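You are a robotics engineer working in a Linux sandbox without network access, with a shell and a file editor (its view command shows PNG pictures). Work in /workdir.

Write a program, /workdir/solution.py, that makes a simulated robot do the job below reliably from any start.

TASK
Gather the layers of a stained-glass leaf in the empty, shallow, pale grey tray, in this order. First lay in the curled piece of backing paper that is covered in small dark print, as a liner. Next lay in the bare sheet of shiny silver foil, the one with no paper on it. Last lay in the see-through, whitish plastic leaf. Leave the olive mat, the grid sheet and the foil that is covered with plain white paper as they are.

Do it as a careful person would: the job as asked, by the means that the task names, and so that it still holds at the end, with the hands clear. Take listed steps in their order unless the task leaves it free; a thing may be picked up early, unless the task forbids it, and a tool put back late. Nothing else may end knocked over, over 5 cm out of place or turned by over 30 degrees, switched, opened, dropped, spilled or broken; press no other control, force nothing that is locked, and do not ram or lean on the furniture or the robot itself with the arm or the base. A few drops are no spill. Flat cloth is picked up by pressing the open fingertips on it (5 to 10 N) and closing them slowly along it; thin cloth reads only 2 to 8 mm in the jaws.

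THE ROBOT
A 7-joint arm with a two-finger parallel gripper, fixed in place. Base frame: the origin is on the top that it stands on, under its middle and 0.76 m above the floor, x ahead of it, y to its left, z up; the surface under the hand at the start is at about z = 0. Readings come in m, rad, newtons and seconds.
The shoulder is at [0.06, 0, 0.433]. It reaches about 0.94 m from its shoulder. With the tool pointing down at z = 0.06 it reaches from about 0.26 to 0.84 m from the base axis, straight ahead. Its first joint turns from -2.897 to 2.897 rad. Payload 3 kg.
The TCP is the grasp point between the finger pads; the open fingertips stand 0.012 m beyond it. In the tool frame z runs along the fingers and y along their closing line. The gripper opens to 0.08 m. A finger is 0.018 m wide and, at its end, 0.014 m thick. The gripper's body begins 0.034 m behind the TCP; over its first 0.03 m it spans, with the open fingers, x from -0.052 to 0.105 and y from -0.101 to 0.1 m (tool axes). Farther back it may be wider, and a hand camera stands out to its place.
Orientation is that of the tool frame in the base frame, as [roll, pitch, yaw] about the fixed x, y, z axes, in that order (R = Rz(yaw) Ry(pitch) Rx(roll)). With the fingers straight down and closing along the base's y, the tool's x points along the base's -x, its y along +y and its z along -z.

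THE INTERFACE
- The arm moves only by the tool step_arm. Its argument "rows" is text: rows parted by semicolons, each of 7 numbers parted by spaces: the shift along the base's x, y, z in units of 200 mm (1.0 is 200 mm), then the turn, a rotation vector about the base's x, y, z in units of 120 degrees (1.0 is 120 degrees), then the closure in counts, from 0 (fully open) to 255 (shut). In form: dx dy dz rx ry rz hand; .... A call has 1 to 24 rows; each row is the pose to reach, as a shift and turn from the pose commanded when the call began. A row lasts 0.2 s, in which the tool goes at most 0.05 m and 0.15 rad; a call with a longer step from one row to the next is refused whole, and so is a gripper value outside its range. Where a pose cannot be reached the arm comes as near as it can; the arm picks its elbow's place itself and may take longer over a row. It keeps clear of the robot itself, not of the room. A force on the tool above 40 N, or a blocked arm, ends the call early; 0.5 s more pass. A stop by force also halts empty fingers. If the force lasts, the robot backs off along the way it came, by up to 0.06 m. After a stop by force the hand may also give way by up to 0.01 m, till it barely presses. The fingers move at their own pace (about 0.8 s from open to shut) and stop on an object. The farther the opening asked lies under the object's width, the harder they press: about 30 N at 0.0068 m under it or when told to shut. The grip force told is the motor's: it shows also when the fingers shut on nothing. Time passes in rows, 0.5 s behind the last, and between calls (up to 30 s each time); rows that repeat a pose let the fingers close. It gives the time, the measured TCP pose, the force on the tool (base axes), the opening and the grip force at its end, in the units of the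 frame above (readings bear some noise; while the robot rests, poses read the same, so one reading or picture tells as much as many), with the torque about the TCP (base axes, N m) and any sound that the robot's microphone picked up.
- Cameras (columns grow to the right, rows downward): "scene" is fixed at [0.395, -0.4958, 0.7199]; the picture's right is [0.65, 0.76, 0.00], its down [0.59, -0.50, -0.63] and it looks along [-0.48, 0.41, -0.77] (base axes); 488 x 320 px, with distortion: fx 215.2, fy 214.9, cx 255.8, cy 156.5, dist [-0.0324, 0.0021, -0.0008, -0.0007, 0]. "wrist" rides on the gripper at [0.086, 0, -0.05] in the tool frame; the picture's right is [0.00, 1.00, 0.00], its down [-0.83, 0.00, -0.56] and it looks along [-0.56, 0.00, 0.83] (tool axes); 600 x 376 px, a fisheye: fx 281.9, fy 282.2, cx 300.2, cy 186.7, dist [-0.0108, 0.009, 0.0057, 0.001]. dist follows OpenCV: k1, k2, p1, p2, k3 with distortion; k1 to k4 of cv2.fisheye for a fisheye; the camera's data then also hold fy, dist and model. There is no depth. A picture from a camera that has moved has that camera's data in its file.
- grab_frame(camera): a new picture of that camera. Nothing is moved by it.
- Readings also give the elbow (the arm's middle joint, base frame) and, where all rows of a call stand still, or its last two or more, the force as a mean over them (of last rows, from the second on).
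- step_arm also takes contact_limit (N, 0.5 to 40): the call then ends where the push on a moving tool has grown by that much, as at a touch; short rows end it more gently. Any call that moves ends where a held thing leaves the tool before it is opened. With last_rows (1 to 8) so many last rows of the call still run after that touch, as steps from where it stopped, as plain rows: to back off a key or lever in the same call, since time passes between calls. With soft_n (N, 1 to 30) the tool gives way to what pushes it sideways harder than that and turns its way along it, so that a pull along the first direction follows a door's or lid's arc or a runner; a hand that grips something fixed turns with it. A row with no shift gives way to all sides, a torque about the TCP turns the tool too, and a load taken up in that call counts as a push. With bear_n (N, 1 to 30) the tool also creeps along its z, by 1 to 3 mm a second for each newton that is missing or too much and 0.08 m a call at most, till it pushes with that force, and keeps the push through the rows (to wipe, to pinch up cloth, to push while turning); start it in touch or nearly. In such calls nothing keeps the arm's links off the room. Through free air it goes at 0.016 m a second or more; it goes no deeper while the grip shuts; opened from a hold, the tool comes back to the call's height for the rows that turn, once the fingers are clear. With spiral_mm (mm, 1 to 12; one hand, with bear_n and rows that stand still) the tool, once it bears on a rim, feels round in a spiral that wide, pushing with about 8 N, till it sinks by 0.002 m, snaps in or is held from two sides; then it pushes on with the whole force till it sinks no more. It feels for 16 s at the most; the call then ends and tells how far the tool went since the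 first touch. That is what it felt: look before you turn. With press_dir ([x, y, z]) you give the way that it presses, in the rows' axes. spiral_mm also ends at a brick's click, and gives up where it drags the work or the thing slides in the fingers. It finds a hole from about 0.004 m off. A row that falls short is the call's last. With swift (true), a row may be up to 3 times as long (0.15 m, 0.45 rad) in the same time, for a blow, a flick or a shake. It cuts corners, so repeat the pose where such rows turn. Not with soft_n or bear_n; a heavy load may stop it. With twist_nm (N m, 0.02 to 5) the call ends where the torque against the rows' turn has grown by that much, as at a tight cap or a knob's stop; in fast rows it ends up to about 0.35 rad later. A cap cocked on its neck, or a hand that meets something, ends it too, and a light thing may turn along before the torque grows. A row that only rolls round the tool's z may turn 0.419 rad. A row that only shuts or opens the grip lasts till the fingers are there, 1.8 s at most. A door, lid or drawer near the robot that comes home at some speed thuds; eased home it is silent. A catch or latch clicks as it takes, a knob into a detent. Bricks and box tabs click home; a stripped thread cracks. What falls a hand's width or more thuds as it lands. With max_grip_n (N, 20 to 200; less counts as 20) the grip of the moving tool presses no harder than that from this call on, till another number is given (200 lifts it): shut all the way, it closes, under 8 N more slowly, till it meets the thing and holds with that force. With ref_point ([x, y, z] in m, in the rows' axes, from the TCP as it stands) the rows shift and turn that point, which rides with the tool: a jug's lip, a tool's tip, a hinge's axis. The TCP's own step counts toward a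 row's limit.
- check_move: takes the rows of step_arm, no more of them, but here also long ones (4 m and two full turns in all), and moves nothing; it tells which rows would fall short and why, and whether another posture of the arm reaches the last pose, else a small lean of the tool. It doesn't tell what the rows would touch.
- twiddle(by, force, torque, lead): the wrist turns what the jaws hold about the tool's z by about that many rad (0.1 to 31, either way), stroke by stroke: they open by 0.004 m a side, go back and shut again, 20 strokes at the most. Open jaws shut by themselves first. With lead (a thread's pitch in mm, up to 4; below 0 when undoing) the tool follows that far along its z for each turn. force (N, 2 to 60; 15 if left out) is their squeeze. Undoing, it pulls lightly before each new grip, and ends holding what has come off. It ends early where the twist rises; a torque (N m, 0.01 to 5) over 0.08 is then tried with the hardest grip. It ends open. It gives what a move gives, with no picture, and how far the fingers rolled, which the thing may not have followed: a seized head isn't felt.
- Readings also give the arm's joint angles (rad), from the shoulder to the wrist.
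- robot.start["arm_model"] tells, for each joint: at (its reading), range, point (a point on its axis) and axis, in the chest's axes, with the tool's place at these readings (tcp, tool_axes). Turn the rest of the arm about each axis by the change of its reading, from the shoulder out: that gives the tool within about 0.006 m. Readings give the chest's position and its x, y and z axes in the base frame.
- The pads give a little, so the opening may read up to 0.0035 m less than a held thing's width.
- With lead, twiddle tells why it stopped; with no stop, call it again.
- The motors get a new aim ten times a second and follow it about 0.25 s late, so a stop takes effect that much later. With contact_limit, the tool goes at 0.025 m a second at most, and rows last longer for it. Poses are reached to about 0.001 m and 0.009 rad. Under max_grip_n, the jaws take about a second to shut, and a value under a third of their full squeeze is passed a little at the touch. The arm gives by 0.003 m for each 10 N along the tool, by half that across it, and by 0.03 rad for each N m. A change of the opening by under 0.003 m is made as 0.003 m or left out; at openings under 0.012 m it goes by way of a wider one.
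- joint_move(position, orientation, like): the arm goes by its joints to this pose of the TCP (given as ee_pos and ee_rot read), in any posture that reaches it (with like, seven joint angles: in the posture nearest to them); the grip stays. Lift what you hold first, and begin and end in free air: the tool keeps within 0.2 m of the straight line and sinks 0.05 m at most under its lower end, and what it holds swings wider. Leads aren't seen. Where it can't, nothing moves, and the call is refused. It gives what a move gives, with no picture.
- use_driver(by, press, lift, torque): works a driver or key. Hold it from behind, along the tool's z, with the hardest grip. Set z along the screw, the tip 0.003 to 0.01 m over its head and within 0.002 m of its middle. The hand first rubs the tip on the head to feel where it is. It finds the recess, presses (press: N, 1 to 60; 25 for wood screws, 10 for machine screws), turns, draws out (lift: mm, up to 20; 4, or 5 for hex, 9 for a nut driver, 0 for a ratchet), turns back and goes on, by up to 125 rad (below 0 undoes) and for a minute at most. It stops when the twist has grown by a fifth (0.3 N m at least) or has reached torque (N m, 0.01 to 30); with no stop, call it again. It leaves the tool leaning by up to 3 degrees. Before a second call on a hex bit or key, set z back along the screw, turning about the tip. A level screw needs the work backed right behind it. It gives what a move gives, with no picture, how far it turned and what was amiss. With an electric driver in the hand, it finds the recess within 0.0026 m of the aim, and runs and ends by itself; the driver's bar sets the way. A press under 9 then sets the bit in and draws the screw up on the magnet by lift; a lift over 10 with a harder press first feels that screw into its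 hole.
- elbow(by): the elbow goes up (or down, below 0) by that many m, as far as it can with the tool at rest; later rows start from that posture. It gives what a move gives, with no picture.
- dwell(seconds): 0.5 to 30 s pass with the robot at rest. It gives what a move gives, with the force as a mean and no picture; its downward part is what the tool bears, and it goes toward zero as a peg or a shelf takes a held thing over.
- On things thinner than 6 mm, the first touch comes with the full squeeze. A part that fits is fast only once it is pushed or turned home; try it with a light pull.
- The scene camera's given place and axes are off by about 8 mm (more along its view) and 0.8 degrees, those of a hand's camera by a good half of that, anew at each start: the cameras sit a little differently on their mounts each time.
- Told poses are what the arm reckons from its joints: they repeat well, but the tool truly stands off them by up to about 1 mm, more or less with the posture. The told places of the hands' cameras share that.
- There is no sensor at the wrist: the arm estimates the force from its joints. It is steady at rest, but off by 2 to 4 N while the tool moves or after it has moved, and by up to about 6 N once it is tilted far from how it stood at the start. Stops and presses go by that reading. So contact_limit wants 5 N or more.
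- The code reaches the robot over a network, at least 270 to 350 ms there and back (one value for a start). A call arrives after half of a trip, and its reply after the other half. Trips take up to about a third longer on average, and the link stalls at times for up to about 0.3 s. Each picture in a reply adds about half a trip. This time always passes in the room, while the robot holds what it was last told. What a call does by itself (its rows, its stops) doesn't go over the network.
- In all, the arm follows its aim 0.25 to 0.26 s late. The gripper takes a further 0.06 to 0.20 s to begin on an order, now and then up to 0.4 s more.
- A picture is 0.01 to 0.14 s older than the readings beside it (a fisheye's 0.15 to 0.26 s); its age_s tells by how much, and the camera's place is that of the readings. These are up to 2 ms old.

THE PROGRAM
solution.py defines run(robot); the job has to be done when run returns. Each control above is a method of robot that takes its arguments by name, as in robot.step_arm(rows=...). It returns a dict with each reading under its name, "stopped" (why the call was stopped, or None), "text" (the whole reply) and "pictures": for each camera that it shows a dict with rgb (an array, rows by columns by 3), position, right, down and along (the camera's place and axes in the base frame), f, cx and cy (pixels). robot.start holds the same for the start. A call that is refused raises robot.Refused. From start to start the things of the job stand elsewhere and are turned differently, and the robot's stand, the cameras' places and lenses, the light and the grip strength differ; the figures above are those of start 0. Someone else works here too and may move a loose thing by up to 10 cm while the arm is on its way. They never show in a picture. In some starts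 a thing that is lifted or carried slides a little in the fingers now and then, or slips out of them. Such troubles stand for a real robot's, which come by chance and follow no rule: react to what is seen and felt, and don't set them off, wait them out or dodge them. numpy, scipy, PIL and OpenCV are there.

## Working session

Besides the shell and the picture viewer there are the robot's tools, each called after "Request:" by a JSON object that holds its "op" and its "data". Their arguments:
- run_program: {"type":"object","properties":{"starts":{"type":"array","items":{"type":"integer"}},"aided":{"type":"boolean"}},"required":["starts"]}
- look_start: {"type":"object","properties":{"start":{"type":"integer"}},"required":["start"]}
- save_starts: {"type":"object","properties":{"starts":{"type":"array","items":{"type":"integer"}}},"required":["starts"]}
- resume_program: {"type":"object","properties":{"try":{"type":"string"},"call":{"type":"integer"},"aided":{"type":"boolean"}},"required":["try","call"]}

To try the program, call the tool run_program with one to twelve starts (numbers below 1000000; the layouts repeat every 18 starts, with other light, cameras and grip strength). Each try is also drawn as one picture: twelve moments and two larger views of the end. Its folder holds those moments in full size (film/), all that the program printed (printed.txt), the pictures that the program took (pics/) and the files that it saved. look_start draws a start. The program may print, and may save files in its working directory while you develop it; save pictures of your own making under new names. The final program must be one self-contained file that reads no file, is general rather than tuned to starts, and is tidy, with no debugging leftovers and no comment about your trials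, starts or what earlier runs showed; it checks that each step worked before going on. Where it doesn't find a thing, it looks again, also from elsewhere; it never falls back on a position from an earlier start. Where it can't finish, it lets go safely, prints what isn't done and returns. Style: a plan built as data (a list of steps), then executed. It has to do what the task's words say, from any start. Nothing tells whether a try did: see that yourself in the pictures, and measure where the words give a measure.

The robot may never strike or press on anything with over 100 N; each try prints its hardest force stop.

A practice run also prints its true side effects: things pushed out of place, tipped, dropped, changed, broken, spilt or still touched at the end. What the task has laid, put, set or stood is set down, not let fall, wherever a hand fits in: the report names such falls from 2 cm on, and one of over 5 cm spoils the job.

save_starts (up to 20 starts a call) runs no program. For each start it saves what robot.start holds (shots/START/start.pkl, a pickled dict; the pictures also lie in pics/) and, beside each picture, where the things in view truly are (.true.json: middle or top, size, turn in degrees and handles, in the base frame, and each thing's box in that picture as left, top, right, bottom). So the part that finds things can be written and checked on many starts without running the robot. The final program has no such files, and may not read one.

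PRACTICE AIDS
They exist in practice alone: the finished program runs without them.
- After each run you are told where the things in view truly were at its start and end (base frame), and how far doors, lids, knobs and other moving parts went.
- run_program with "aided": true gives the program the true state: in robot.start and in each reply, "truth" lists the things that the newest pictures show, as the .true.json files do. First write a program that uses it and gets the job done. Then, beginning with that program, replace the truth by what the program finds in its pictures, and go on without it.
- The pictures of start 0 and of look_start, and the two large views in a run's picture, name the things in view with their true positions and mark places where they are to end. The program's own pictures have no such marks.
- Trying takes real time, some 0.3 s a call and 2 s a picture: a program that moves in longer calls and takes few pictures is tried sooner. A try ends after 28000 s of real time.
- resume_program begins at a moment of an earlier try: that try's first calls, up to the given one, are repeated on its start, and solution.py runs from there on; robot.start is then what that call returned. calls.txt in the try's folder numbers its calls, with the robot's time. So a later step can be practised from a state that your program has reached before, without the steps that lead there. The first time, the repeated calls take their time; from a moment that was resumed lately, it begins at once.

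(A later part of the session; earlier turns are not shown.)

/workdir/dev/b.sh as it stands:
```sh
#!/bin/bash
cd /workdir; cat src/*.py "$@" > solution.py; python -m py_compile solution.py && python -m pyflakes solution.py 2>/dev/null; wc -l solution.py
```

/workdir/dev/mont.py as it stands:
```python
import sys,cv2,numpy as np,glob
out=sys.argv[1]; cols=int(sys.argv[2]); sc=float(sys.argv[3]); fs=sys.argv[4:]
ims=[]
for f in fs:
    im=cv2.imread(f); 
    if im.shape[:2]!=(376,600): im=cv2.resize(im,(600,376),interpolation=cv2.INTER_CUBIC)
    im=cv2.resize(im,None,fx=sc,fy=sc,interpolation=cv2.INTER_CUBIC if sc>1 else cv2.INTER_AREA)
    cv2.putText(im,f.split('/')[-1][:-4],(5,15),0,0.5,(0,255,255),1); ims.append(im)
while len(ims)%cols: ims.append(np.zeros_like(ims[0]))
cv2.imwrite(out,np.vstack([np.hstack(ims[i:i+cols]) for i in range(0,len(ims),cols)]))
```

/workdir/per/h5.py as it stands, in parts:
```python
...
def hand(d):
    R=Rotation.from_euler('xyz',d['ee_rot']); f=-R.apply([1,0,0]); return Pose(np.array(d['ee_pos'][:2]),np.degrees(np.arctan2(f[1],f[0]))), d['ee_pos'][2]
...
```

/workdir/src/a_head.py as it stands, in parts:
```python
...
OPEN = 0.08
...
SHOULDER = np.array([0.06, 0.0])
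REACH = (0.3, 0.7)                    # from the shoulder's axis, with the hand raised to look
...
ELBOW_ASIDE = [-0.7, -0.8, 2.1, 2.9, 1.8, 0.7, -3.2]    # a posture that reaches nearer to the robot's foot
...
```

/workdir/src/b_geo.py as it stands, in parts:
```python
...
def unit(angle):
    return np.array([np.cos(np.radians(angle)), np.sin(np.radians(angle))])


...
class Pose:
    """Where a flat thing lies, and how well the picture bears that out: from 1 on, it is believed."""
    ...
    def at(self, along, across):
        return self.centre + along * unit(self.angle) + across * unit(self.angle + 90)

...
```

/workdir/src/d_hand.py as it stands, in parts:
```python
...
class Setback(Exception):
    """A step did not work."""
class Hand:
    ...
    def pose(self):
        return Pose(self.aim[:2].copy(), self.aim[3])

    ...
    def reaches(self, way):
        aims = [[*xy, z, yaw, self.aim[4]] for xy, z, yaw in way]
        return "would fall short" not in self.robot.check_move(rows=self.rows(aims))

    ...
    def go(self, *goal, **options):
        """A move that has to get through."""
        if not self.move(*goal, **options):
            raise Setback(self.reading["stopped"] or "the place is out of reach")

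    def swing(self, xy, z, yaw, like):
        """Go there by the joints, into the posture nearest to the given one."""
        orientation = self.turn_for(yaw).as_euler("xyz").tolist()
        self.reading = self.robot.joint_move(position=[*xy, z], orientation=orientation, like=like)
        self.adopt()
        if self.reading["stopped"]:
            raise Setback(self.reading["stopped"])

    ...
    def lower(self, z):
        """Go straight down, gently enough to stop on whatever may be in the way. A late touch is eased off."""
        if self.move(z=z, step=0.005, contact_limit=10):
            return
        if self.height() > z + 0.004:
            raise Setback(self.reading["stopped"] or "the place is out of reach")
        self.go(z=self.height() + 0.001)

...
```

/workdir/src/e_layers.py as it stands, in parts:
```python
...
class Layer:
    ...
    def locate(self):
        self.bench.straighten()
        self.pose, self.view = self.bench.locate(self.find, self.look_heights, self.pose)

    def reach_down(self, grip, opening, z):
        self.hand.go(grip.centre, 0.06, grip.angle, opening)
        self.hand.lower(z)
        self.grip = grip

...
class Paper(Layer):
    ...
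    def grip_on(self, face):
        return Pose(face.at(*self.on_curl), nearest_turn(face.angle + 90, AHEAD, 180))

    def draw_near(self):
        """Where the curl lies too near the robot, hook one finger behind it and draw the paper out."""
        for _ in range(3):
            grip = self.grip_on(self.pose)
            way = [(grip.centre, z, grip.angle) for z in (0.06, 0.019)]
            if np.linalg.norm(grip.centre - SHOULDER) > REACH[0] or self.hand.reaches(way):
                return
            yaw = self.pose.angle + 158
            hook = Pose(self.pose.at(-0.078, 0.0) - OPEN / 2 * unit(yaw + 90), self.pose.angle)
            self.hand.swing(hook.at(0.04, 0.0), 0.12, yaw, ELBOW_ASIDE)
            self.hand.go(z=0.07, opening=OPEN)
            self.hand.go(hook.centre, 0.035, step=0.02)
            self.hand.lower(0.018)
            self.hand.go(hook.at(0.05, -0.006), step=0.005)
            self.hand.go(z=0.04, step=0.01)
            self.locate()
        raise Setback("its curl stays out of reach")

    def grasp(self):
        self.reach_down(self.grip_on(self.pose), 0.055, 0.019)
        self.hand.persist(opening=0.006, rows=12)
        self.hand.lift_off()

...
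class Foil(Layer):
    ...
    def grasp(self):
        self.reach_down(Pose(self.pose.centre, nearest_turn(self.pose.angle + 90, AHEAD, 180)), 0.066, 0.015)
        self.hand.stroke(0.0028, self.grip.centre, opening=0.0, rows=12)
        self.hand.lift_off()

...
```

Request:
{"op": "run_program", "data": {"starts": [304,202,308], "aided": true}}

```text
start 304: the program ran to its end; ended at 264 s after 156 calls; force stops 3, the hardest at 40 N; side effects: none; picture: runs/056_start304/film.png
truly, at the start (base frame, m): printed backing paper middle [0.248, 0.115, 0.004], its own corners [[0.239, 0.068, 0.01], [0.307, 0.069, 0.001], [0.306, 0.163, 0.0], [0.237, 0.162, 0.01]], 77% lying open; marker tray middle [0.184, 0.495, 0.011], turned 83.0 degrees; flat foil piece middle [0.53, 0.05, 0.0], its own corners [[0.464, -0.005, 0.0], [0.603, 0.005, 0.0], [0.596, 0.105, 0.0], [0.457, 0.095, 0.0]], 100% lying open; uncolored acetate leaf middle [0.085, 0.352, 0.0], its own corners [[0.051, 0.343, 0.0], [0.095, 0.317, 0.0], [0.114, 0.36, 0.0], [0.077, 0.386, 0.0]], 100% lying open; card with a powdered leaf middle [0.535, 0.225, 0.0], its own corners [[0.585, 0.149, 0.0], [0.59, 0.297, 0.0], [0.485, 0.301, 0.0], [0.48, 0.153, 0.0]], 100% lying open; marker middle [0.425, 0.211, 0.007], turned -176.0 degrees; brush tip cap middle [0.407, 0.215, 0.007], turned 9.0 degrees; brush tip cap middle [0.428, 0.166, 0.007], turned -176.0 degrees; fine tip cap middle [0.42, 0.288, 0.007], turned -176.0 degrees; marker middle [0.399, 0.26, 0.007], turned 9.0 degrees; sponge middle [0.525, 0.385, 0.016]; marker middle [0.363, 0.258, 0.008], turned 176.0 degrees; brush tip cap middle [0.36, 0.213, 0.008], turned 176.0 degrees; heat tool switch middle [0.708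, 0.279, 0.047], turned to -12.0 degrees (shut -12.0, open 12.0); fine tip cap middle [0.387, 0.336, 0.007], turned 9.0 degrees; marker middle [0.334, 0.224, 0.008], turned 5.0 degrees
truly, at the end (base frame, m): printed backing paper middle [0.183, 0.48, 0.007], its own corners [[0.229, 0.447, 0.005], [0.233, 0.538, 0.004], [0.139, 0.542, 0.004], [0.14, 0.473, 0.004]], 77% lying open; marker tray middle [0.184, 0.495, 0.011], turned 83.0 degrees; flat foil piece middle [0.188, 0.517, 0.008], its own corners [[0.119, 0.475, 0.021], [0.25, 0.461, 0.009], [0.26, 0.56, 0.007], [0.125, 0.572, 0.012]], 100% lying open; uncolored acetate leaf middle [0.195, 0.518, 0.01], its own corners [[0.162, 0.512, 0.01], [0.202, 0.483, 0.013], [0.223, 0.524, 0.005], [0.19, 0.553, 0.011]], 100% lying open; lid middle [0.34, 0.54, 0.066], turned 0.0 degrees; bead jar middle [0.34, 0.54, 0.034], turned 0.0 degrees; bone folder middle [0.213, 0.34, 0.003], turned 8.0 degrees; pen pot middle [0.0, 0.535, 0.049], turned 0.0 degrees; alcohol spray bottle trigger middle [0.419, 0.54, 0.18], turned to -0.0 degrees (shut 0.0, open 20.0); fine tip cap middle [0.369, 0.335, 0.007], turned 176.0 degrees; alcohol spray bottle middle [0.45, 0.54, 0.112], turned 0.0 degrees; fine tip cap middle [0.347, 0.3, 0.008], turned 92.0 degrees; fine tip cap middle [0.387, 0.336, 0.007], turned 9.0 degrees; glue bottle middle [-0.1, 0.55, 0.088], turned 0.0 degrees; marker middle [0.363, 0.258, 0.008], turned 176.0 degrees; marker middle [0.334, 0.224, 0.008], turned 125.0 degrees
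truly, parts that move: heat tool switch turns from -12 (shut) to 12 (open) degrees: -12 at the start, -12 to -12 on the way, -12 at the end; alcohol spray bottle trigger turns from 0 (shut) to 20 (open) degrees: -0 at the start, -0 to -0 on the way, -0 at the end
Could not pick up the leaf: it did not come along
The paper, the foil and the leaf lie in the tray.

start 202: the program ran to its end; ended at 594 s after 390 calls; force stops 0; side effects: none; picture: runs/056_start202/film.png
truly, at the start (base frame, m): printed backing paper middle [0.248, 0.165, 0.004], its own corners [[0.239, 0.118, 0.01], [0.307, 0.119, 0.001], [0.306, 0.213, 0.0], [0.237, 0.212, 0.01]], 77% lying open; marker tray middle [0.195, 0.565, 0.011], turned 175.0 degrees; flat foil piece middle [0.53, 0.1, 0.0], its own corners [[0.464, 0.045, 0.0], [0.603, 0.055, 0.0], [0.596, 0.155, 0.0], [0.457, 0.145, 0.0]], 100% lying open; uncolored acetate leaf middle [0.085, 0.402, 0.0], its own corners [[0.051, 0.393, 0.0], [0.095, 0.367, 0.0], [0.114, 0.41, 0.0], [0.077, 0.436, 0.0]], 100% lying open; alcohol spray bottle trigger middle [0.419, 0.59, 0.18], turned to -0.0 degrees (shut 0.0, open 20.0); lid middle [0.34, 0.59, 0.066], turned 0.0 degrees; bone folder middle [0.213, 0.39, 0.003], turned 8.0 degrees; fine tip cap middle [0.347, 0.35, 0.008], turned 28.0 degrees; fine tip cap middle [0.369, 0.385, 0.007], turned 176.0 degrees; fine tip cap middle [0.387, 0.386, 0.007], turned 9.0 degrees; marker middle [0.363, 0.308, 0.008], turned 176.0 degrees; marker middle [0.334, 0.274, 0.008], turned 5.0 degrees; bead jar middle [0.34, 0.59, 0.034], turned 0.0 degrees; marker middle [0.399, 0.31, 0.007], turned 9.0 degrees; alcohol spray bottle middle [0.45, 0.59, 0.112], turned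 0.0 degrees; fine tip cap middle [0.42, 0.338, 0.007], turned -176.0 degrees
truly, at the end (base frame, m): printed backing paper middle [0.289, 0.172, 0.003], its own corners [[0.294, 0.124, 0.01], [0.359, 0.144, 0.001], [0.332, 0.234, 0.001], [0.267, 0.214, 0.01]], 77% lying open; marker tray middle [0.195, 0.565, 0.011], turned 175.0 degrees; flat foil piece middle [0.53, 0.1, 0.0], its own corners [[0.464, 0.045, 0.0], [0.603, 0.055, 0.0], [0.596, 0.155, 0.0], [0.457, 0.145, 0.0]], 100% lying open; uncolored acetate leaf middle [0.085, 0.402, 0.0], its own corners [[0.051, 0.393, 0.0], [0.095, 0.367, 0.0], [0.114, 0.41, 0.0], [0.077, 0.436, 0.0]], 100% lying open; bone folder middle [0.213, 0.39, 0.003], turned 8.0 degrees; pencil middle [-0.12, 0.4, 0.004], turned 80.0 degrees; pen pot middle [0.0, 0.585, 0.049], turned 0.0 degrees; white backing paper middle [0.142, 0.196, 0.003], its own corners [[0.085, 0.131, 0.001], [0.173, 0.182, 0.018], [0.204, 0.26, 0.007], [0.059, 0.218, 0.001]], 95% lying open; grid paper sheet middle [0.148, 0.2, 0.0], its own corners [[-0.068, 0.06, 0.0], [0.364, 0.06, 0.0], [0.364, 0.34, 0.0], [-0.068, 0.34, 0.0]], 100% lying open; crinkled foil piece middle [0.137, 0.184, 0.002], its own corners [[0.086, 0.12, 0.0], [0.197, 0.154, 0.004], [0.187, 0.248, 0.004], [0.065, 0.212, 0.001]], 100% lying open; glue bottle middle [-0.1, 0.6, 0.088], turned 0.0 degrees; eraser middle [-0.17, 0.285, 0.006], turned 15.0 degrees; silicone mat middle [0.183, 0.167, 0.001], its own corners [[0.134, 0.074, 0.001], [0.276, 0.118, 0.001], [0.233, 0.26, 0.001], [0.09, 0.216, 0.001]], 100% lying open; fine tip cap middle [0.347, 0.35, 0.008], turned 28.0 degrees; glue stick middle [-0.17, 0.61, 0.049], turned 0.0 degrees; marker middle [0.334, 0.274,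 0.008], turned 5.0 degrees
truly, parts that move: alcohol spray bottle trigger turns from 0 (shut) to 20 (open) degrees: -0 at the start, -0 to -0 on the way, -0 at the end; heat tool switch turns from -12 (shut) to 12 (open) degrees: -12 at the start, -12 to -12 on the way, -12 at the end
Could not bring the paper within reach: it is nowhere to be seen
Could not find the printed paper: it is nowhere to be seen
Could not find the printed paper: it is nowhere to be seen
Could not find the printed paper: it is nowhere to be seen
Could not find the printed paper: it is nowhere to be seen
Could not find the printed paper: it is nowhere to be seen
Not done: find the printed paper; bring the paper within reach; pick up the paper; carry the paper to the tray; lay the paper in; see the paper lie in the tray; find the bare foil; pick up the foil; carry the foil to the tray; lay the foil in; smooth the foil out; see the foil lie in the tray; find the plastic leaf; draw the leaf clear of the tray; pick up the leaf; carry the leaf to the tray; lay the leaf in; see the leaf lie in the tray

start 308: the program ran to its end; ended at 216 s after 115 calls; force stops 0; side effects: none; picture: runs/056_start308/film.png
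truly, at the start (base frame, m): printed backing paper middle [0.298, 0.165, 0.004], its own corners [[0.289, 0.118, 0.01], [0.357, 0.119, 0.001], [0.356, 0.213, 0.0], [0.287, 0.212, 0.01]], 77% lying open; marker tray middle [0.224, 0.564, 0.011], turned -170.0 degrees; flat foil piece middle [0.58, 0.1, 0.0], its own corners [[0.514, 0.045, 0.0], [0.653, 0.055, 0.0], [0.646, 0.155, 0.0], [0.507, 0.145, 0.0]], 100% lying open; uncolored acetate leaf middle [0.135, 0.402, 0.0], its own corners [[0.101, 0.393, 0.0], [0.145, 0.367, 0.0], [0.164, 0.41, 0.0], [0.127, 0.436, 0.0]], 100% lying open; glue bottle middle [-0.05, 0.6, 0.088], turned 0.0 degrees; pen pot middle [0.05, 0.585, 0.049], turned 0.0 degrees; glue stick middle [-0.12, 0.61, 0.049], turned 0.0 degrees; pencil middle [-0.07, 0.4, 0.004], turned 80.0 degrees; eraser middle [-0.12, 0.285, 0.006], turned 15.0 degrees; embossing folder cover middle [-0.3, 0.422, 0.049], turned to -0.0 degrees (shut 0.0, open 99.0); press bed middle [-0.3, 0.425, 0.04], slid to 0.0 (shut 0.0, open 0.23); tape dispenser middle [-0.27, 0.595, 0.036], turned 0.0 degrees; bone folder middle [0.263, 0.39, 0.003], turned 8.0 degrees; cream card middle [-0.105, 0.14, 0.0], its own corners [[-0.05, 0.068, 0.0], [-0.055, 0.216, 0.0], [-0.16, 0.212, 0.0], [-0.155, 0.064, 0.0]], 100% lying open; white backing paper middle [0.191, 0.195, 0.003], its own corners [[0.13, 0.134, 0.001], [0.221, 0.18, 0.018], [0.257, 0.255, 0.007], [0.11, 0.222, 0.001]], 95% lying open; grid paper sheet middle [0.198, 0.2, 0.0], its own corners [[-0.018, 0.06, 0.0], [0.414, 0.06, 0.0], [0.414, 0.34, 0.0], [-0.018, 0.34, 0.0]], 100% lying open
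truly, at the end (base frame, m): printed backing paper middle [0.236, 0.554, 0.007], its own corners [[0.287, 0.532, 0.005], [0.273, 0.621, 0.004], [0.18, 0.606, 0.004], [0.195, 0.538, 0.004]], 77% lying open; marker tray middle [0.224, 0.564, 0.011], turned -170.0 degrees; flat foil piece middle [0.235, 0.593, 0.01], its own corners [[0.175, 0.535, 0.02], [0.303, 0.555, 0.027], [0.296, 0.65, 0.004], [0.163, 0.634, 0.021]], 100% lying open; uncolored acetate leaf middle [0.243, 0.594, 0.009], its own corners [[0.213, 0.578, 0.007], [0.259, 0.562, 0.014], [0.268, 0.607, 0.006], [0.228, 0.625, 0.007]], 100% lying open; lid middle [0.39, 0.59, 0.066], turned 0.0 degrees; bead jar middle [0.39, 0.59, 0.034], turned 0.0 degrees; pen pot middle [0.05, 0.585, 0.049], turned 0.0 degrees; bone folder middle [0.263, 0.39, 0.003], turned 8.0 degrees; alcohol spray bottle trigger middle [0.469, 0.59, 0.18], turned to -0.0 degrees (shut 0.0, open 20.0); alcohol spray bottle middle [0.5, 0.59, 0.112], turned 0.0 degrees; glue bottle middle [-0.05, 0.6, 0.088], turned 0.0 degrees; fine tip cap middle [0.419, 0.385, 0.007], turned 176.0 degrees; fine tip cap middle [0.397, 0.35, 0.008], turned 175.0 degrees; fine tip cap middle [0.437, 0.386, 0.007], turned 9.0 degrees; marker middle [0.413, 0.308, 0.008], turned 176.0 degrees; marker middle [0.384, 0.274, 0.008], turned -148.0 degrees
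truly, parts that move: embossing folder cover turns from 0 (shut) to 99 (open) degrees: -0 at the start, -0 to -0 on the way, -0 at the end; press bed slides from 0 (shut) to 230 (open) mm: 0 at the start, 0 to 0 on the way, 0 at the end; alcohol spray bottle trigger turns from 0 (shut) to 20 (open) degrees: -0 at the start, -0 to -0 on the way, -0 at the end
The paper, the foil and the leaf lie in the tray.
```

```bash
cd /workdir; grep -n "bring the paper" -B6 -A24 runs/056_start202/log.txt | cut -c1-230 | head -44; grep -n "bring the paper" -A22 runs/056_start304/log.txt | cut -c1-200 ; python3 dev/mont.py /tmp/m.png 2 1.0 runs/056_start202/x06*.png runs/056_start202/x07*.png runs/056_start304/x07*.png runs/056_start304/x08*.png
```

```text
15-    find_paper [271, 164] a0 r1.87 | print c[248,165,4] top11 o0.77 [[239,118,10],[307,119,1],[306,213,0],[237,212,10]]
16-    find_paper [576, 119] a94 r0.00 | print c[248,165,4] top11 o0.77 [[239,118,10],[307,119,1],[306,213,0],[237,212,10]]
17-  #16 pic x05_find_paper p[303, 177, 180] w80.0
18-    find_paper [271, 164] a0 r1.94 | print c[248,165,4] top11 o0.77 [[239,118,10],[307,119,1],[306,213,0],[237,212,10]]
19-  #19 pic x06_find_paper p[302, 177, 130] w80.0
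20-    find_paper [270, 164] a1 r1.82 | print c[248,165,4] top11 o0.77 [[239,118,10],[307,119,1],[306,213,0],[237,212,10]]
21:== bring the paper within reach
22-  check would fall short: row 1, 2 (row 1: the arm would meet the robot's body; short by 0.017 m and 0.0 rad; no clear posture reaches the last pose from here; it does with the tool turned by [0.0, 0.524, 0.0
23-  joint_move None [0.2462, 0.2008, 0.12] [-0.684, -0.78, 2.037, 2.862, 1.747, 0.691, -3.063]
24-  #22 t44 p[246.7,201.1,69.7] y159 r+0.3 F[-2.0,-0.4,0.6] w80.0 g0.0   print c[248,165,4] top11 o0.77 [[239,118,10],[307,119,1],[306,213,0],[237,212,10]]
25-  #23 t45 p[206.7,200.0,34.9] y159 r+0.2 F[-0.5,-0.4,1.0] w80.0 g0.1   print c[248,165,4] top11 o0.77 [[239,118,10],[307,119,1],[306,213,0],[237,212,10]]
26-  #24 t47 p[206.5,200.0,18.4] y159 r+0.3 F[-1.0,1.0,1.4] w80.0 g0.1 contact_limit   print c[248,165,4] top11 o0.77 [[239,118,10],[307,119,1],[306,213,1],[237,212,10]]
27-  #25 t50 p[256.9,195.6,18.3] y159 r+0.3 F[-1.7,-0.3,0.3] w80.0 g0.1   print c[290,172,3] top11 o0.77 [[294,124,9],[359,144,1],[332,234,1],[267,214,9]]
28-  #26 t51 p[256.8,195.4,39.8] y159 r+0.3 F[-1.0,1.2,-0.4] w80.0 g0.0   print c[289,172,3] top11 o0.77 [[294,124,10],[359,144,1],[332,234,1],[267,214,10]]
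29-  #27 t53 p[256.4,195.4,52.9] y159 r+0.3 F[0.0,-0.2,-0.5] w80.0 g0.0   print c[289,172,3] top11 o0.77 [[294,124,10],[359,144,1],[332,234,1],[267,214,10]]
30-  check every row is in reach
31-  joint_move None [0.3601, 0.3001, 0.3] [0.77, -0.152, 0.016, 2.627, 0.012, 0.663, -0.791]
32-  #34 pic x07_bring_paper p[302, 177, 180] w80.0
33-    find_paper [312, 178] a17 r1.51 | print c[289,172,3] top11 o0.77 [[294,124,10],[359,144,1],[332,234,1],[267,214,10]]
34-  #37 pic x08_bring_paper p[312, 168, 129] w80.0
35-    find_paper [312, 178] a17 r0.57 | print c[289,172,3] top11 o0.77 [[294,124,10],[359,144,1],[332,234,1],[267,214,10]]
36-    find_paper [-53, 320] a356 r0.00 | print c[289,172,3] top11 o0.77 [[294,124,10],[359,144,1],[332,234,1],[267,214,10]]
37-    find_paper [271, 164] a0 r2.11 | print c[289,172,3] top11 o0.77 [[294,124,10],[359,144,1],[332,234,1],[267,214,10]]
38-    find_paper [271, 164] a0 r1.87 | print c[289,172,3] top11 o0.77 [[294,124,10],[359,144,1],[332,234,1],[267,214,10]]
39-    find_paper [576, 119] a94 r0.00 | print c[289,172,3] top11 o0.77 [[294,124,10],[359,144,1],[332,234,1],[267,214,10]]
40-  #41 pic x09_bring_paper p[297, 183, 180] w80.0
41-    find_paper [313, 179] a17 r0.90 | print c[289,172,3] top11 o0.77 [[294,124,10],[359,144,1],[332,234,1],[267,214,10]]
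42-  #45 pic x10_bring_paper p[200, 420, 270] w80.0
43-    find_paper [-52, 320] a313 r0.00 | print c[289,172,3] top11 o0.77 [[294,124,10],[359,144,1],[332,234,1],[267,214,10]]
44-  #48 pic x11_bring_paper p[360, 220, 270] w80.0
45-    find_paper [311, 178] a17 r1.56 | print c[289,172,3] top11 o0.77 [[294,124,10],[359,144,1],[332,234,1],[267,214,10]]
21:== bring the paper within reach
22-  check would fall short: row 1, 2 (row 1: joint 4, 6 at its end (1 is at the shoulder); short by 0.035 m and 0.0 rad; no clear posture reaches the last pose from here; it does with the tool turned
23-  joint_move None [0.2474, 0.1523, 0.1202] [-0.709, -0.791, 2.028, 2.944, 1.833, 0.716, -3.176]
24-  #22 t45 p[247.1,152.6,69.7] y157 r+0.2 F[-2.0,-0.2,-0.1] w80.0 g0.0   print c[248,115,4] top11 o0.77 [[239,68,10],[307,69,1],[306,163,0],[237,162,10]]
25-  #23 t46 p[207.2,152.5,34.5] y157 r+0.1 F[0.1,0.2,-1.7] w80.0 g0.1   print c[248,115,4] top11 o0.77 [[239,68,10],[307,69,1],[306,163,0],[237,162,10]]
26-  #24 t48 p[207.4,153.1,18.1] y157 r+0.2 F[-0.8,-1.8,0.4] w80.0 g0.1 contact_limit   print c[248,115,4] top11 o0.77 [[239,68,10],[307,69,1],[306,163,1],[237,162,10]]
27-  #25 t51 p[256.8,145.8,17.6] y157 r+0.2 F[-2.2,-1.2,-1.0] w80.0 g0.1   print c[289,118,3] top11 o0.77 [[292,70,10],[358,88,1],[334,179,1],[267,161,10]]
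28-  #26 t52 p[257.2,145.9,39.2] y157 r+0.1 F[-0.2,-0.6,-1.4] w80.0 g0.0   print c[289,118,3] top11 o0.77 [[292,70,10],[358,88,1],[333,179,1],[267,161,10]]
29-  #27 t54 p[257.4,146.5,51.7] y157 r+0.2 F[-0.4,0.0,-2.8] w80.0 g0.0   print c[289,118,3] top11 o0.77 [[292,70,10],[358,88,1],[333,179,1],[267,161,10]]
30-  #28 t56 p[257.1,146.2,169.8] y157 r-0.3 F[-0.4,0.4,-0.9] w80.0 g0.2 SHORT  
31-  check every row is in reach
32-  joint_move None [0.36, 0.3, 0.2997] [0.775, -0.152, 0.01, 2.628, 0.003, 0.661, -0.791]
33-  #34 pic x07_bring_paper p[328, 134, 180] w80.0
34-    find_paper [312, 123] a15 r1.61 | print c[289,118,3] top11 o0.77 [[292,70,10],[358,88,1],[333,179,1],[267,161,10]]
35-  #37 pic x08_bring_paper p[334, 123, 130] w80.0
36-    find_paper [312, 124] a16 r1.61 | print c[289,118,3] top11 o0.77 [[292,70,10],[358,88,1],[333,179,1],[267,161,10]]
37-  check every row is in reach
38-== pick up the paper
39-  #39 t72 p[274.7,82.9,60.4] y106 r+0.0 F[-0.3,-1.0,-0.1] w55.2 g0.1   print c[289,118,3] top11 o0.77 [[292,70,10],[358,88,1],[333,179,1],[267,161,10]]
40-  #40 t74 p[275.8,83.2,19.8] y106 r+0.1 F[0.3,-1.1,-1.0] w55.2 g0.0 contact_limit   print c[289,118,3] top11 o0.77 [[292,70,10],[358,88,1],[333,179,1],[267,161,10]]
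41-  #41 t79 p[275.7,83.1,19.5] y106 r+0.1 F[0.3,-1.0,-1.1] w5.6 g0.0   print c[305,125,6] top24 o0.79 [[283,69,8],[377,99,2],[349,188,1],[286,158,3]]
42-  #42 t81 p[275.5,82.9,32.6] y106 r+0.0 F[-0.9,-1.1,-0.1] w5.6 g0.4   print c[304,124,14] top37 o0.77 [[283,68,22],[376,98,6],[347,187,1],[286,158,14]]
43-  #45 pic x09_pick_paper p[295, 84, 105] w5.6
```

View /tmp/m.png

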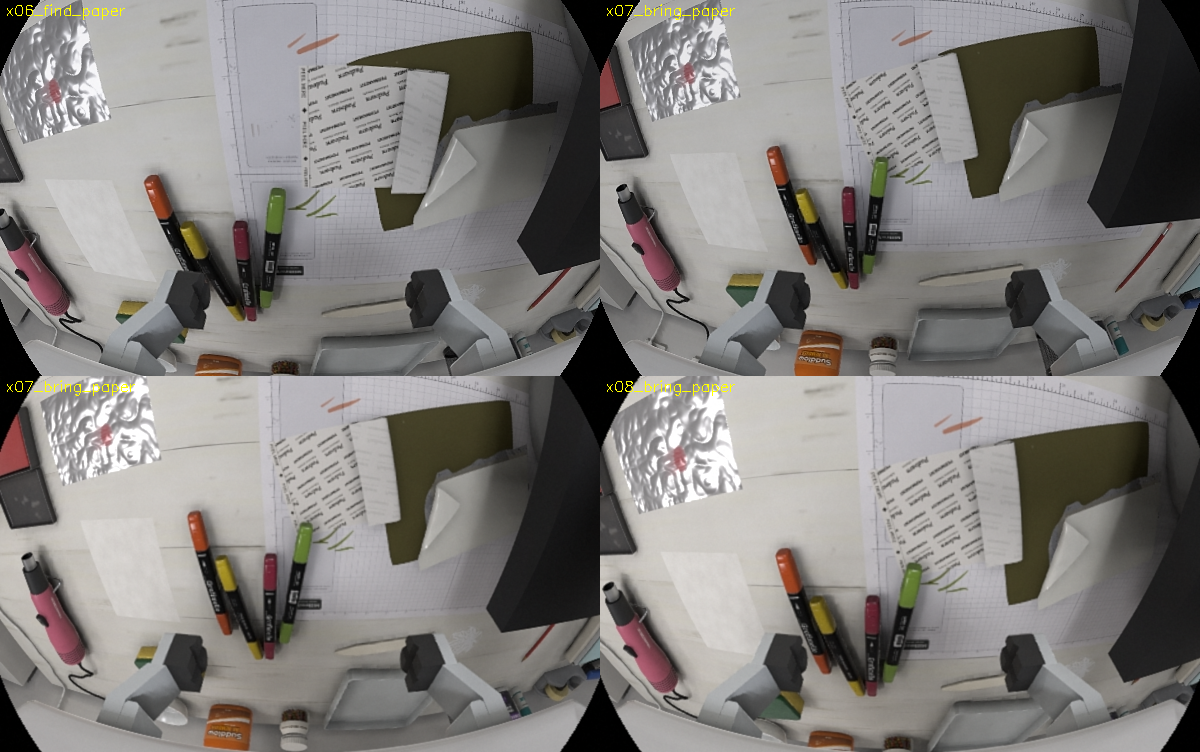

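```bash
cd /workdir; for d in runs/0[2-5]*_start*; do if [ -f $d/q.txt ] && grep -q "print c\[248" $d/log.txt; then echo $d $(grep -m1 -o "print c\[248,[0-9]*" $d/log.txt) $(grep -A1 -m1 "== bring" $d/log.txt | tail -1 | cut -c1-90); grep pick_paper $d/q.txt | sed -n 2p; fi; done 2>/dev/null | head -40
```

```text
runs/031_start233 print c[248,518 == look over the table
22 pick_paper [275, 87, 19] 90 [-1.45, -0.97, 2.49, 2.72, 2.21, 0.67, -2.61] [0.07, 0.3, 0.56]
runs/033_start202 print c[248,165 == look over the table
38 pick_paper [260, 134, 19] 101 [-1.18, -1.01, 2.46, 2.72, 2.19, 0.72, -2.54] [-0.0, 0.3, 0.55]
runs/033_start214 print c[248,115 == look over the table
41 pick_paper [258, 85, 19] 101 [-1.21, -1.08, 2.45, 2.78, 2.26, 0.82, -2.65] [0.0, 0.31, 0.52]
runs/048_start202 print c[248,165 == look over the table
38 pick_paper [261, 135, 19] 101 [-1.08, -1.08, 2.41, 2.73, 2.18, 0.81, -2.46] [-0.04, 0.3, 0.53]
runs/050_start215 print c[248,509 == look over the table
70 pick_paper [274, 88, 19] 90 [-1.32, -1.04, 2.44, 2.74, 2.22, 0.77, -2.52] [0.03, 0.31, 0.54]
runs/055_start304 print c[248,115 == look over the table
runs/056_start202 print c[248,165 == look over the table
runs/056_start304 print c[248,115 == look over the table
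40 pick_paper [276, 83, 20] 106 [0.37, 0.8, 0.0, 2.92, 0.01, -0.58, -1.48] [0.33, 0.1, 0.59]
```

```bash
cd /workdir; python3 - <<'E'
p='src/e_layers.py'; s=open(p).read()
a=s.index('    def draw_near(self):'); b=s.index('    def grasp(self):\n        self.reach_down(self.grip_on')
s=s[:a]+'''    def within_reach(self):
        grip = self.grip_on(self.pose)
        way_down = [(grip.centre, z, grip.angle) for z in (0.06, 0.019)]
        return np.linalg.norm(grip.centre - SHOULDER) > REACH[0] or self.hand.reaches(way_down)

    def draw_near(self):
        """For a curl near the robot's foot, swing the elbow aside. If need be, hook the paper out with one finger."""
        for _ in range(3):
            if self.within_reach():
                return
            yaw = self.pose.angle + 158
            hook = Pose(self.pose.at(-0.078, 0.0) - OPEN / 2 * unit(yaw + 90), self.pose.angle)
            self.hand.swing(hook.at(0.04, 0.0), 0.12, yaw, ELBOW_ASIDE)
            if self.within_reach():
                return
            self.hand.go(z=0.07, opening=OPEN)
            self.hand.go(hook.centre, 0.035, step=0.02)
            self.hand.lower(0.018)
            self.hand.go(hook.at(0.036, -0.006), step=0.005)
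            self.hand.go(z=0.04, step=0.01)
            self.locate()
        raise Setback("its curl stays out of reach")

'''+s[b:]
open(p,'w').write(s)
E
grep -n "pick up the leaf" -A26 runs/056_start304/log.txt | cut -c1-260 | head -60; dev/b.sh dev/spy.py
```

```text
116:== pick up the leaf
117-  check every row is in reach
118-  #104 t192 p[94.3,353.1,59.5] y105 r+1.3 F[-1.5,-1.4,-0.2] w54.0 g0.0   aceta c[85,352,0] top0 o1.0 [[51,343,0],[95,317,0],[114,360,0],[77,386,0]]
119-  #105 t194 p[94.7,353.0,15.1] y105 r+1.4 F[-0.8,-2.0,1.3] w54.0 g0.1 contact_limit   aceta c[85,352,0] top0 o1.0 [[51,343,0],[95,317,0],[114,360,0],[77,386,0]]
120-  #106 t196 p[94.5,352.7,12.9] y105 r+1.1 F[-1.7,-2.3,2.1] w54.0 g0.1   aceta c[85,352,0] top0 o1.0 [[51,343,0],[95,317,0],[114,360,0],[77,386,0]]
121-  #107 t198 p[94.5,352.7,12.5] y105 r+0.7 F[-1.8,-4.2,7.8] w53.6 g0.0   aceta c[85,352,0] top0 o1.0 [[51,343,0],[95,317,0],[114,360,0],[77,386,0]]
122-  #108 t199 p[104.3,355.8,13.1] y104 r+1.3 F[-1.1,-1.9,-0.9] w30.4 g0.0  STOP stopped in row 6: the force on the tool passed its limit at 40 N (the readings are from after the stop); the c aceta c[81,350,0] top1 o1.0 [[47,341,0],[91,315,0],[110,358,0],[72,
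123-  #109 t202 p[104.7,356.5,14.0] y104 r+1.1 F[0.2,0.3,1.6] w30.4 g0.2  STOP stopped in row 5: the force on the tool passed its limit at 40 N (the readings are from after the stop); the c aceta c[81,349,0] top1 o1.0 [[47,340,0],[91,315,0],[110,357,0],[72,383
124-  #110 t203 p[104.5,356.3,12.9] y104 r+1.1 F[-0.8,-1.4,8.4] w30.8 g0.3   aceta c[80,349,0] top0 o1.0 [[47,340,0],[91,314,0],[110,357,0],[72,383,0]]
125-  #111 t205 p[104.6,356.2,13.2] y104 r+1.1 F[-1.3,-0.6,0.0] w30.4 g0.1  STOP stopped in row 2: the force on the tool passed its limit at 40 N (the readings are from after the stop); the c aceta c[80,348,0] top1 o1.0 [[47,339,0],[90,314,0],[109,356,0],[72,3
126-  #112 t206 p[104.7,356.5,12.9] y104 r+1.1 F[1.2,0.2,6.5] w30.8 g0.4   aceta c[80,348,0] top0 o1.0 [[47,339,0],[90,314,0],[109,357,0],[72,382,0]]
127-  #113 t208 p[108.7,357.1,13.0] y105 r+1.2 F[-0.7,-1.9,12.4] w19.6 g0.1   aceta c[82,347,0] top0 o1.0 [[48,338,0],[92,312,0],[111,354,0],[74,381,0]]
128-  #114 t210 p[108.8,357.5,25.5] y104 r+1.1 F[-0.8,-0.1,-1.6] w19.6 g0.0   aceta c[82,346,0] top1 o1.0 [[48,338,0],[91,311,0],[111,354,0],[74,380,0]]
129-  #115 t211 p[109.2,357.0,65.0] y105 r-0.4 F[-0.4,-0.8,-0.1] w19.6 g0.2   aceta c[82,346,0] top1 o1.0 [[48,338,0],[91,311,0],[111,354,0],[74,380,0]]
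130-  #116 t212 p[109.1,357.2,64.4] y104 r-0.3 F[-0.3,-2.0,-0.3] w19.6 g0.1   aceta c[82,346,0] top1 o1.0 [[48,338,0],[91,311,0],[111,354,0],[74,380,0]]
131-  #117 pic x21_pick_leaf p[109, 357, 64] w19.6
132-    find_leaf [83, 345] a0 r2.22 | aceta c[82,346,0] top1 o1.0 [[48,338,0],[91,311,0],[111,354,0],[74,380,0]]
133-!! SETBACK Setback('it did not come along')
134-  #118 t214 p[109.1,357.2,64.4] y104 r-0.3 F[-0.2,-2.1,-0.3] w19.6 g0.1   aceta c[82,346,0] top1 o1.0 [[48,338,0],[91,311,0],[111,354,0],[74,380,0]]
135-  #119 t215 p[109.1,357.2,64.4] y104 r-0.3 F[-0.2,-2.0,-0.3] w19.6 g0.1   aceta c[82,346,0] top1 o1.0 [[48,338,0],[91,311,0],[111,354,0],[74,380,0]]
136-  #120 pic x22_pick_leaf p[109, 357, 64] w19.6
137-    find_leaf [83, 345] a0 r2.22 | aceta c[82,346,0] top1 o1.0 [[48,338,0],[91,311,0],[111,354,0],[74,380,0]]
138-  #121 t216 p[109.1,357.1,70.2] y104 r-0.3 F[-1.1,-0.6,-0.4] w19.6 g0.0   aceta c[82,346,0] top1 o1.0 [[48,338,0],[91,311,0],[111,354,0],[74,380,0]]
139-== find the plastic leaf
140-  #125 pic x23_find_leaf p[88, 341, 170] w79.6
141-    find_leaf [83, 344] a0 r2.22 | aceta c[82,346,0] top1 o1.0 [[48,338,0],[91,311,0],[111,354,0],[74,380,0]]
142-  #128 pic x24_find_leaf p[84, 334, 110] w79.6
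--
145:== pick up the leaf
146-  check every row is in reach
147-  #130 t226 p[90.3,344.4,59.4] y90 r+0.9 F[-0.2,0.4,1.0] w54.0 g0.0   aceta c[82,346,0] top1 o1.0 [[48,338,0],[91,311,0],[111,354,0],[74,380,0]]
148-  #131 t228 p[90.5,344.4,15.0] y90 r+0.8 F[-0.4,-0.5,0.0] w54.0 g0.1 contact_limit   aceta c[82,346,0] top1 o1.0 [[48,338,0],[91,311,0],[111,354,0],[74,380,0]]
149-  #132 t230 p[90.5,344.7,12.7] y90 r+0.8 F[-1.1,-1.4,4.3] w54.0 g0.1   aceta c[82,346,0] top1 o1.0 [[48,338,0],[91,311,0],[111,354,0],[74,380,0]]
150-  #133 t232 p[90.5,344.7,12.7] y90 r+0.8 F[-1.5,-3.7,13.3] w54.0 g0.1   aceta c[82,346,0] top1 o1.0 [[48,338,0],[91,312,0],[111,354,0],[74,380,0]]
151-  #134 t234 p[104.6,344.9,13.3] y90 r+1.2 F[-3.1,-1.6,5.2] w18.4 g6.7   aceta c[101,347,9] top21 o0.71 [[78,336,0],[102,317,21],[112,355,2],[99,379,6]]
152-  #135 t235 p[105.6,344.4,19.5] y90 r+1.1 F[1.2,-1.2,0.2] w17.6 g3.3  STOP stopped in row 3: the held thing left the tool; the commanded pose is now the measured one aceta c[101,346,14] top27 o0.7 [[79,334,0],[104,316,26],[113,354,9],[98,378,10]]
153-  #136 t236 p[105.2,344.2,26.4] y90 r+1.1 F[-0.3,-2.6,-0.7] w17.6 g3.7   aceta c[102,346,19] top34 o0.64 [[82,333,2],[104,315,33],[112,354,16],[101,377,12]]
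154-  #137 t237 p[105.2,343.7,64.7] y90 r-0.0 F[-0.1,-1.0,-2.2] w17.6 g3.8   aceta c[102,345,58] top72 o0.6 [[83,333,39],[104,315,71],[113,353,54],[102,377,50]]
155-  #138 t238 p[105.2,344.2,64.6] y90 r-0.0 F[-0.1,-0.7,-1.9] w17.6 g3.7   aceta c[102,345,57] top72 o0.61 [[83,333,39],[104,315,71],[113,354,54],[102,377,50]]
156-  #139 pic x25_pick_leaf p[105, 344, 65] w17.6
157-    find_leaf [199, 412] a0 r0.00 | aceta c[102,345,57] top72 o0.61 [[83,333,39],[104,315,71],[113,354,54],[102,377,50]]
158-== carry the leaf to the tray
159-  #140 t241 p[184.7,483.9,65.3] y83 r+0.1 F[-2.2,-2.1,-0.5] w17.6 g3.2   aceta c[182,486,58] top73 o0.62 [[161,476,40],[179,455,72],[193,492,55],[185,517,52]]
160-  #141 t242 p[184.3,483.5,65.4] y83 r+0.1 F[-2.3,-2.0,-1.2] w17.6 g3.7   aceta c[181,485,58] top72 o0.63 [[160,476,40],[179,455,72],[193,492,55],[185,517,52]]
161-  #142 pic x26_carry_leaf p[184, 484, 65] w17.6
162-    fit_tray [187, 494] a83 r1.58 | tray[184, 495] 83.0
163-    fit_tray [187, 494] a83 r1.58 | tray[184, 495] 83.0
164-== lay the leaf in
165-  #143 t245 p[188.9,519.5,64.6] y83 r+0.1 F[-1.2,-2.2,0.0] w17.6 g3.3   aceta c[186,521,58] top72 o0.61 [[165,512,39],[183,491,71],[197,528,54],[189,553,51]]
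166-  #144 t247 p[189.3,519.5,44.8] y83 r+0.1 F[-0.1,-0.9,1.7] w17.6 g3.3 contact_limit   aceta c[186,521,38] top52 o0.63 [[165,512,20],[184,491,52],[197,528,35],[190,553,31]]
167-  #145 t248 p[189.3,519.5,45.0] y83 r+0.1 F[-0.1,-0.9,1.7] w17.6 g3.8   aceta c[186,521,38] top52 o0.63 [[165,512,20],[184,491,52],[197,528,35],[190,553,31]]
168-  #146 pic x27_lay_leaf p[189, 520, 45] w17.6
169-    fit_tray [186, 492] a83 r0.93 | tray[184, 495] 83.0
170-    fit_tray [186, 492] a83 r0.93 | tray[184, 495] 83.0
171-  #147 t250 p[189.3,519.5,44.9] y83 r+0.1 F[-0.2,-0.8,1.7] w17.6 g3.5   aceta c[186,521,38] top52 o0.63 [[165,512,20],[184,491,52],[197,528,35],[190,553,31]]
1066 solution.py
```

Request:
{"op": "run_program", "data": {"starts": [304,202], "aided": true}}

```text
start 304: the program ran to its end; ended at 198 s after 129 calls; force stops 0; side effects: none; picture: runs/057_start304/film.png
truly, at the start (base frame, m): printed backing paper middle [0.248, 0.115, 0.004], its own corners [[0.239, 0.068, 0.01], [0.307, 0.069, 0.001], [0.306, 0.163, 0.0], [0.237, 0.162, 0.01]], 77% lying open; marker tray middle [0.184, 0.495, 0.011], turned 83.0 degrees; flat foil piece middle [0.53, 0.05, 0.0], its own corners [[0.464, -0.005, 0.0], [0.603, 0.005, 0.0], [0.596, 0.105, 0.0], [0.457, 0.095, 0.0]], 100% lying open; uncolored acetate leaf middle [0.085, 0.352, 0.0], its own corners [[0.051, 0.343, 0.0], [0.095, 0.317, 0.0], [0.114, 0.36, 0.0], [0.077, 0.386, 0.0]], 100% lying open; card with a powdered leaf middle [0.535, 0.225, 0.0], its own corners [[0.585, 0.149, 0.0], [0.59, 0.297, 0.0], [0.485, 0.301, 0.0], [0.48, 0.153, 0.0]], 100% lying open; marker middle [0.425, 0.211, 0.007], turned -176.0 degrees; brush tip cap middle [0.407, 0.215, 0.007], turned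 9.0 degrees; brush tip cap middle [0.428, 0.166, 0.007], turned -176.0 degrees; fine tip cap middle [0.42, 0.288, 0.007], turned -176.0 degrees; marker middle [0.399, 0.26, 0.007], turned 9.0 degrees; sponge middle [0.525, 0.385, 0.016]; marker middle [0.363, 0.258, 0.008], turned 176.0 degrees; brush tip cap middle [0.36, 0.213, 0.008], turned 176.0 degrees; heat tool switch middle [0.708, 0.279, 0.047], turned to -12.0 degrees (shut -12.0, open 12.0); fine tip cap middle [0.387, 0.336, 0.007], turned 9.0 degrees; marker middle [0.334, 0.224, 0.008], turned 5.0 degrees
truly, at the end (base frame, m): printed backing paper middle [0.275, 0.117, 0.004], its own corners [[0.275, 0.069, 0.01], [0.342, 0.083, 0.001], [0.323, 0.175, 0.001], [0.256, 0.161, 0.01]], 77% lying open; marker tray middle [0.184, 0.495, 0.011], turned 83.0 degrees; flat foil piece middle [0.53, 0.05, 0.0], its own corners [[0.464, -0.005, 0.0], [0.603, 0.005, 0.0], [0.596, 0.105, 0.0], [0.457, 0.095, 0.0]], 100% lying open; uncolored acetate leaf middle [0.085, 0.352, 0.0], its own corners [[0.051, 0.343, 0.0], [0.095, 0.317, 0.0], [0.114, 0.36, 0.0], [0.077, 0.386, 0.0]], 100% lying open; silicone mat middle [0.183, 0.117, 0.001], its own corners [[0.134, 0.024, 0.001], [0.276, 0.068, 0.001], [0.233, 0.21, 0.001], [0.09, 0.167, 0.001]], 100% lying open; brush tip cap middle [0.327, 0.179, 0.008], turned -23.0 degrees; white backing paper middle [0.147, 0.143, 0.003], its own corners [[0.094, 0.074, 0.001], [0.177, 0.132, 0.014], [0.203, 0.211, 0.008], [0.062, 0.159, 0.001]], 95% lying open; crinkled foil piece middle [0.142, 0.13, 0.002], its own corners [[0.096, 0.063, 0.001], [0.204, 0.105, 0.005], [0.187, 0.198, 0.004], [0.068, 0.153, 0.001]], 100% lying open; grid paper sheet middle [0.148,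 0.15, 0.0], its own corners [[-0.068, 0.011, 0.0], [0.364, 0.01, 0.0], [0.364, 0.29, 0.0], [-0.068, 0.29, 0.0]], 100% lying open; brush tip cap middle [0.36, 0.213, 0.008], turned 176.0 degrees; marker middle [0.334, 0.224, 0.008], turned 5.0 degrees; brush tip cap middle [0.428, 0.166, 0.007], turned -176.0 degrees; brush tip cap middle [0.407, 0.215, 0.007], turned 9.0 degrees; marker middle [0.363, 0.258, 0.008], turned 176.0 degrees; marker middle [0.425, 0.211, 0.007], turned -176.0 degrees; marker middle [0.399, 0.26, 0.007], turned 9.0 degrees
truly, parts that move: heat tool switch turns from -12 (shut) to 12 (open) degrees: -12 at the start, -12 to -12 on the way, -12 at the end; alcohol spray bottle trigger turns from 0 (shut) to 20 (open) degrees: -0 at the start, -0 to -0 on the way, -0 at the end
Could not pick up the paper: the place is out of reach
Could not pick up the paper: the place is out of reach
Could not pick up the paper: the place is out of reach
Could not pick up the paper: the place is out of reach
Could not pick up the paper: the place is out of reach
Could not pick up the paper: the place is out of reach
Not done: pick up the paper; carry the paper to the tray; lay the paper in; see the paper lie in the tray; find the bare foil; pick up the foil; carry the foil to the tray; lay the foil in; smooth the foil out; see the foil lie in the tray; find the plastic leaf; draw the leaf clear of the tray; pick up the leaf; carry the leaf to the tray; lay the leaf in; see the leaf lie in the tray

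start 202: the program ran to its end; ended at 226 s after 129 calls; force stops 0; side effects: none; picture: runs/057_start202/film.png
truly, at the start (base frame, m): printed backing paper middle [0.248, 0.165, 0.004], its own corners [[0.239, 0.118, 0.01], [0.307, 0.119, 0.001], [0.306, 0.213, 0.0], [0.237, 0.212, 0.01]], 77% lying open; marker tray middle [0.195, 0.565, 0.011], turned 175.0 degrees; flat foil piece middle [0.53, 0.1, 0.0], its own corners [[0.464, 0.045, 0.0], [0.603, 0.055, 0.0], [0.596, 0.155, 0.0], [0.457, 0.145, 0.0]], 100% lying open; uncolored acetate leaf middle [0.085, 0.402, 0.0], its own corners [[0.051, 0.393, 0.0], [0.095, 0.367, 0.0], [0.114, 0.41, 0.0], [0.077, 0.436, 0.0]], 100% lying open; alcohol spray bottle trigger middle [0.419, 0.59, 0.18], turned to -0.0 degrees (shut 0.0, open 20.0); lid middle [0.34, 0.59, 0.066], turned 0.0 degrees; bone folder middle [0.213, 0.39, 0.003], turned 8.0 degrees; fine tip cap middle [0.347, 0.35, 0.008], turned 28.0 degrees; fine tip cap middle [0.369, 0.385, 0.007], turned 176.0 degrees; fine tip cap middle [0.387, 0.386, 0.007], turned 9.0 degrees; marker middle [0.363, 0.308, 0.008], turned 176.0 degrees; marker middle [0.334, 0.274, 0.008], turned 5.0 degrees; bead jar middle [0.34, 0.59, 0.034], turned 0.0 degrees; marker middle [0.399, 0.31, 0.007], turned 9.0 degrees; alcohol spray bottle middle [0.45, 0.59, 0.112], turned 0.0 degrees; fine tip cap middle [0.42, 0.338, 0.007], turned -176.0 degrees
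truly, at the end (base frame, m): printed backing paper middle [0.195, 0.548, 0.007], its own corners [[0.242, 0.52, 0.005], [0.242, 0.608, 0.004], [0.148, 0.608, 0.004], [0.151, 0.54, 0.004]], 78% lying open; marker tray middle [0.195, 0.565, 0.011], turned 175.0 degrees; flat foil piece middle [0.198, 0.588, 0.009], its own corners [[0.13, 0.543, 0.016], [0.262, 0.535, 0.011], [0.267, 0.634, 0.01], [0.136, 0.639, 0.023]], 100% lying open; uncolored acetate leaf middle [0.204, 0.587, 0.01], its own corners [[0.172, 0.577, 0.007], [0.215, 0.554, 0.015], [0.231, 0.595, 0.006], [0.195, 0.62, 0.007]], 100% lying open; lid middle [0.348, 0.59, 0.066], turned 1.0 degrees; bead jar middle [0.348, 0.59, 0.034], turned 1.0 degrees; alcohol spray bottle trigger middle [0.419, 0.59, 0.18], turned to -0.0 degrees (shut 0.0, open 20.0); bone folder middle [0.213, 0.39, 0.003], turned 8.0 degrees; pen pot middle [0.0, 0.585, 0.049], turned 0.0 degrees; alcohol spray bottle middle [0.45, 0.59, 0.112], turned 0.0 degrees; fine tip cap middle [0.369, 0.385, 0.007], turned 176.0 degrees; fine tip cap middle [0.347, 0.35, 0.008], turned 127.0 degrees; fine tip cap middle [0.387, 0.386, 0.007], turned 9.0 degrees; glue bottle middle [-0.1, 0.6, 0.088], turned 0.0 degrees; marker middle [0.363, 0.308, 0.008], turned 176.0 degrees; marker middle [0.334, 0.274, 0.008], turned 159.0 degrees
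truly, parts that move: alcohol spray bottle trigger turns from 0 (shut) to 20 (open) degrees: -0 at the start, -0 to -0 on the way, -0 at the end
The paper, the foil and the leaf lie in the tray.
```

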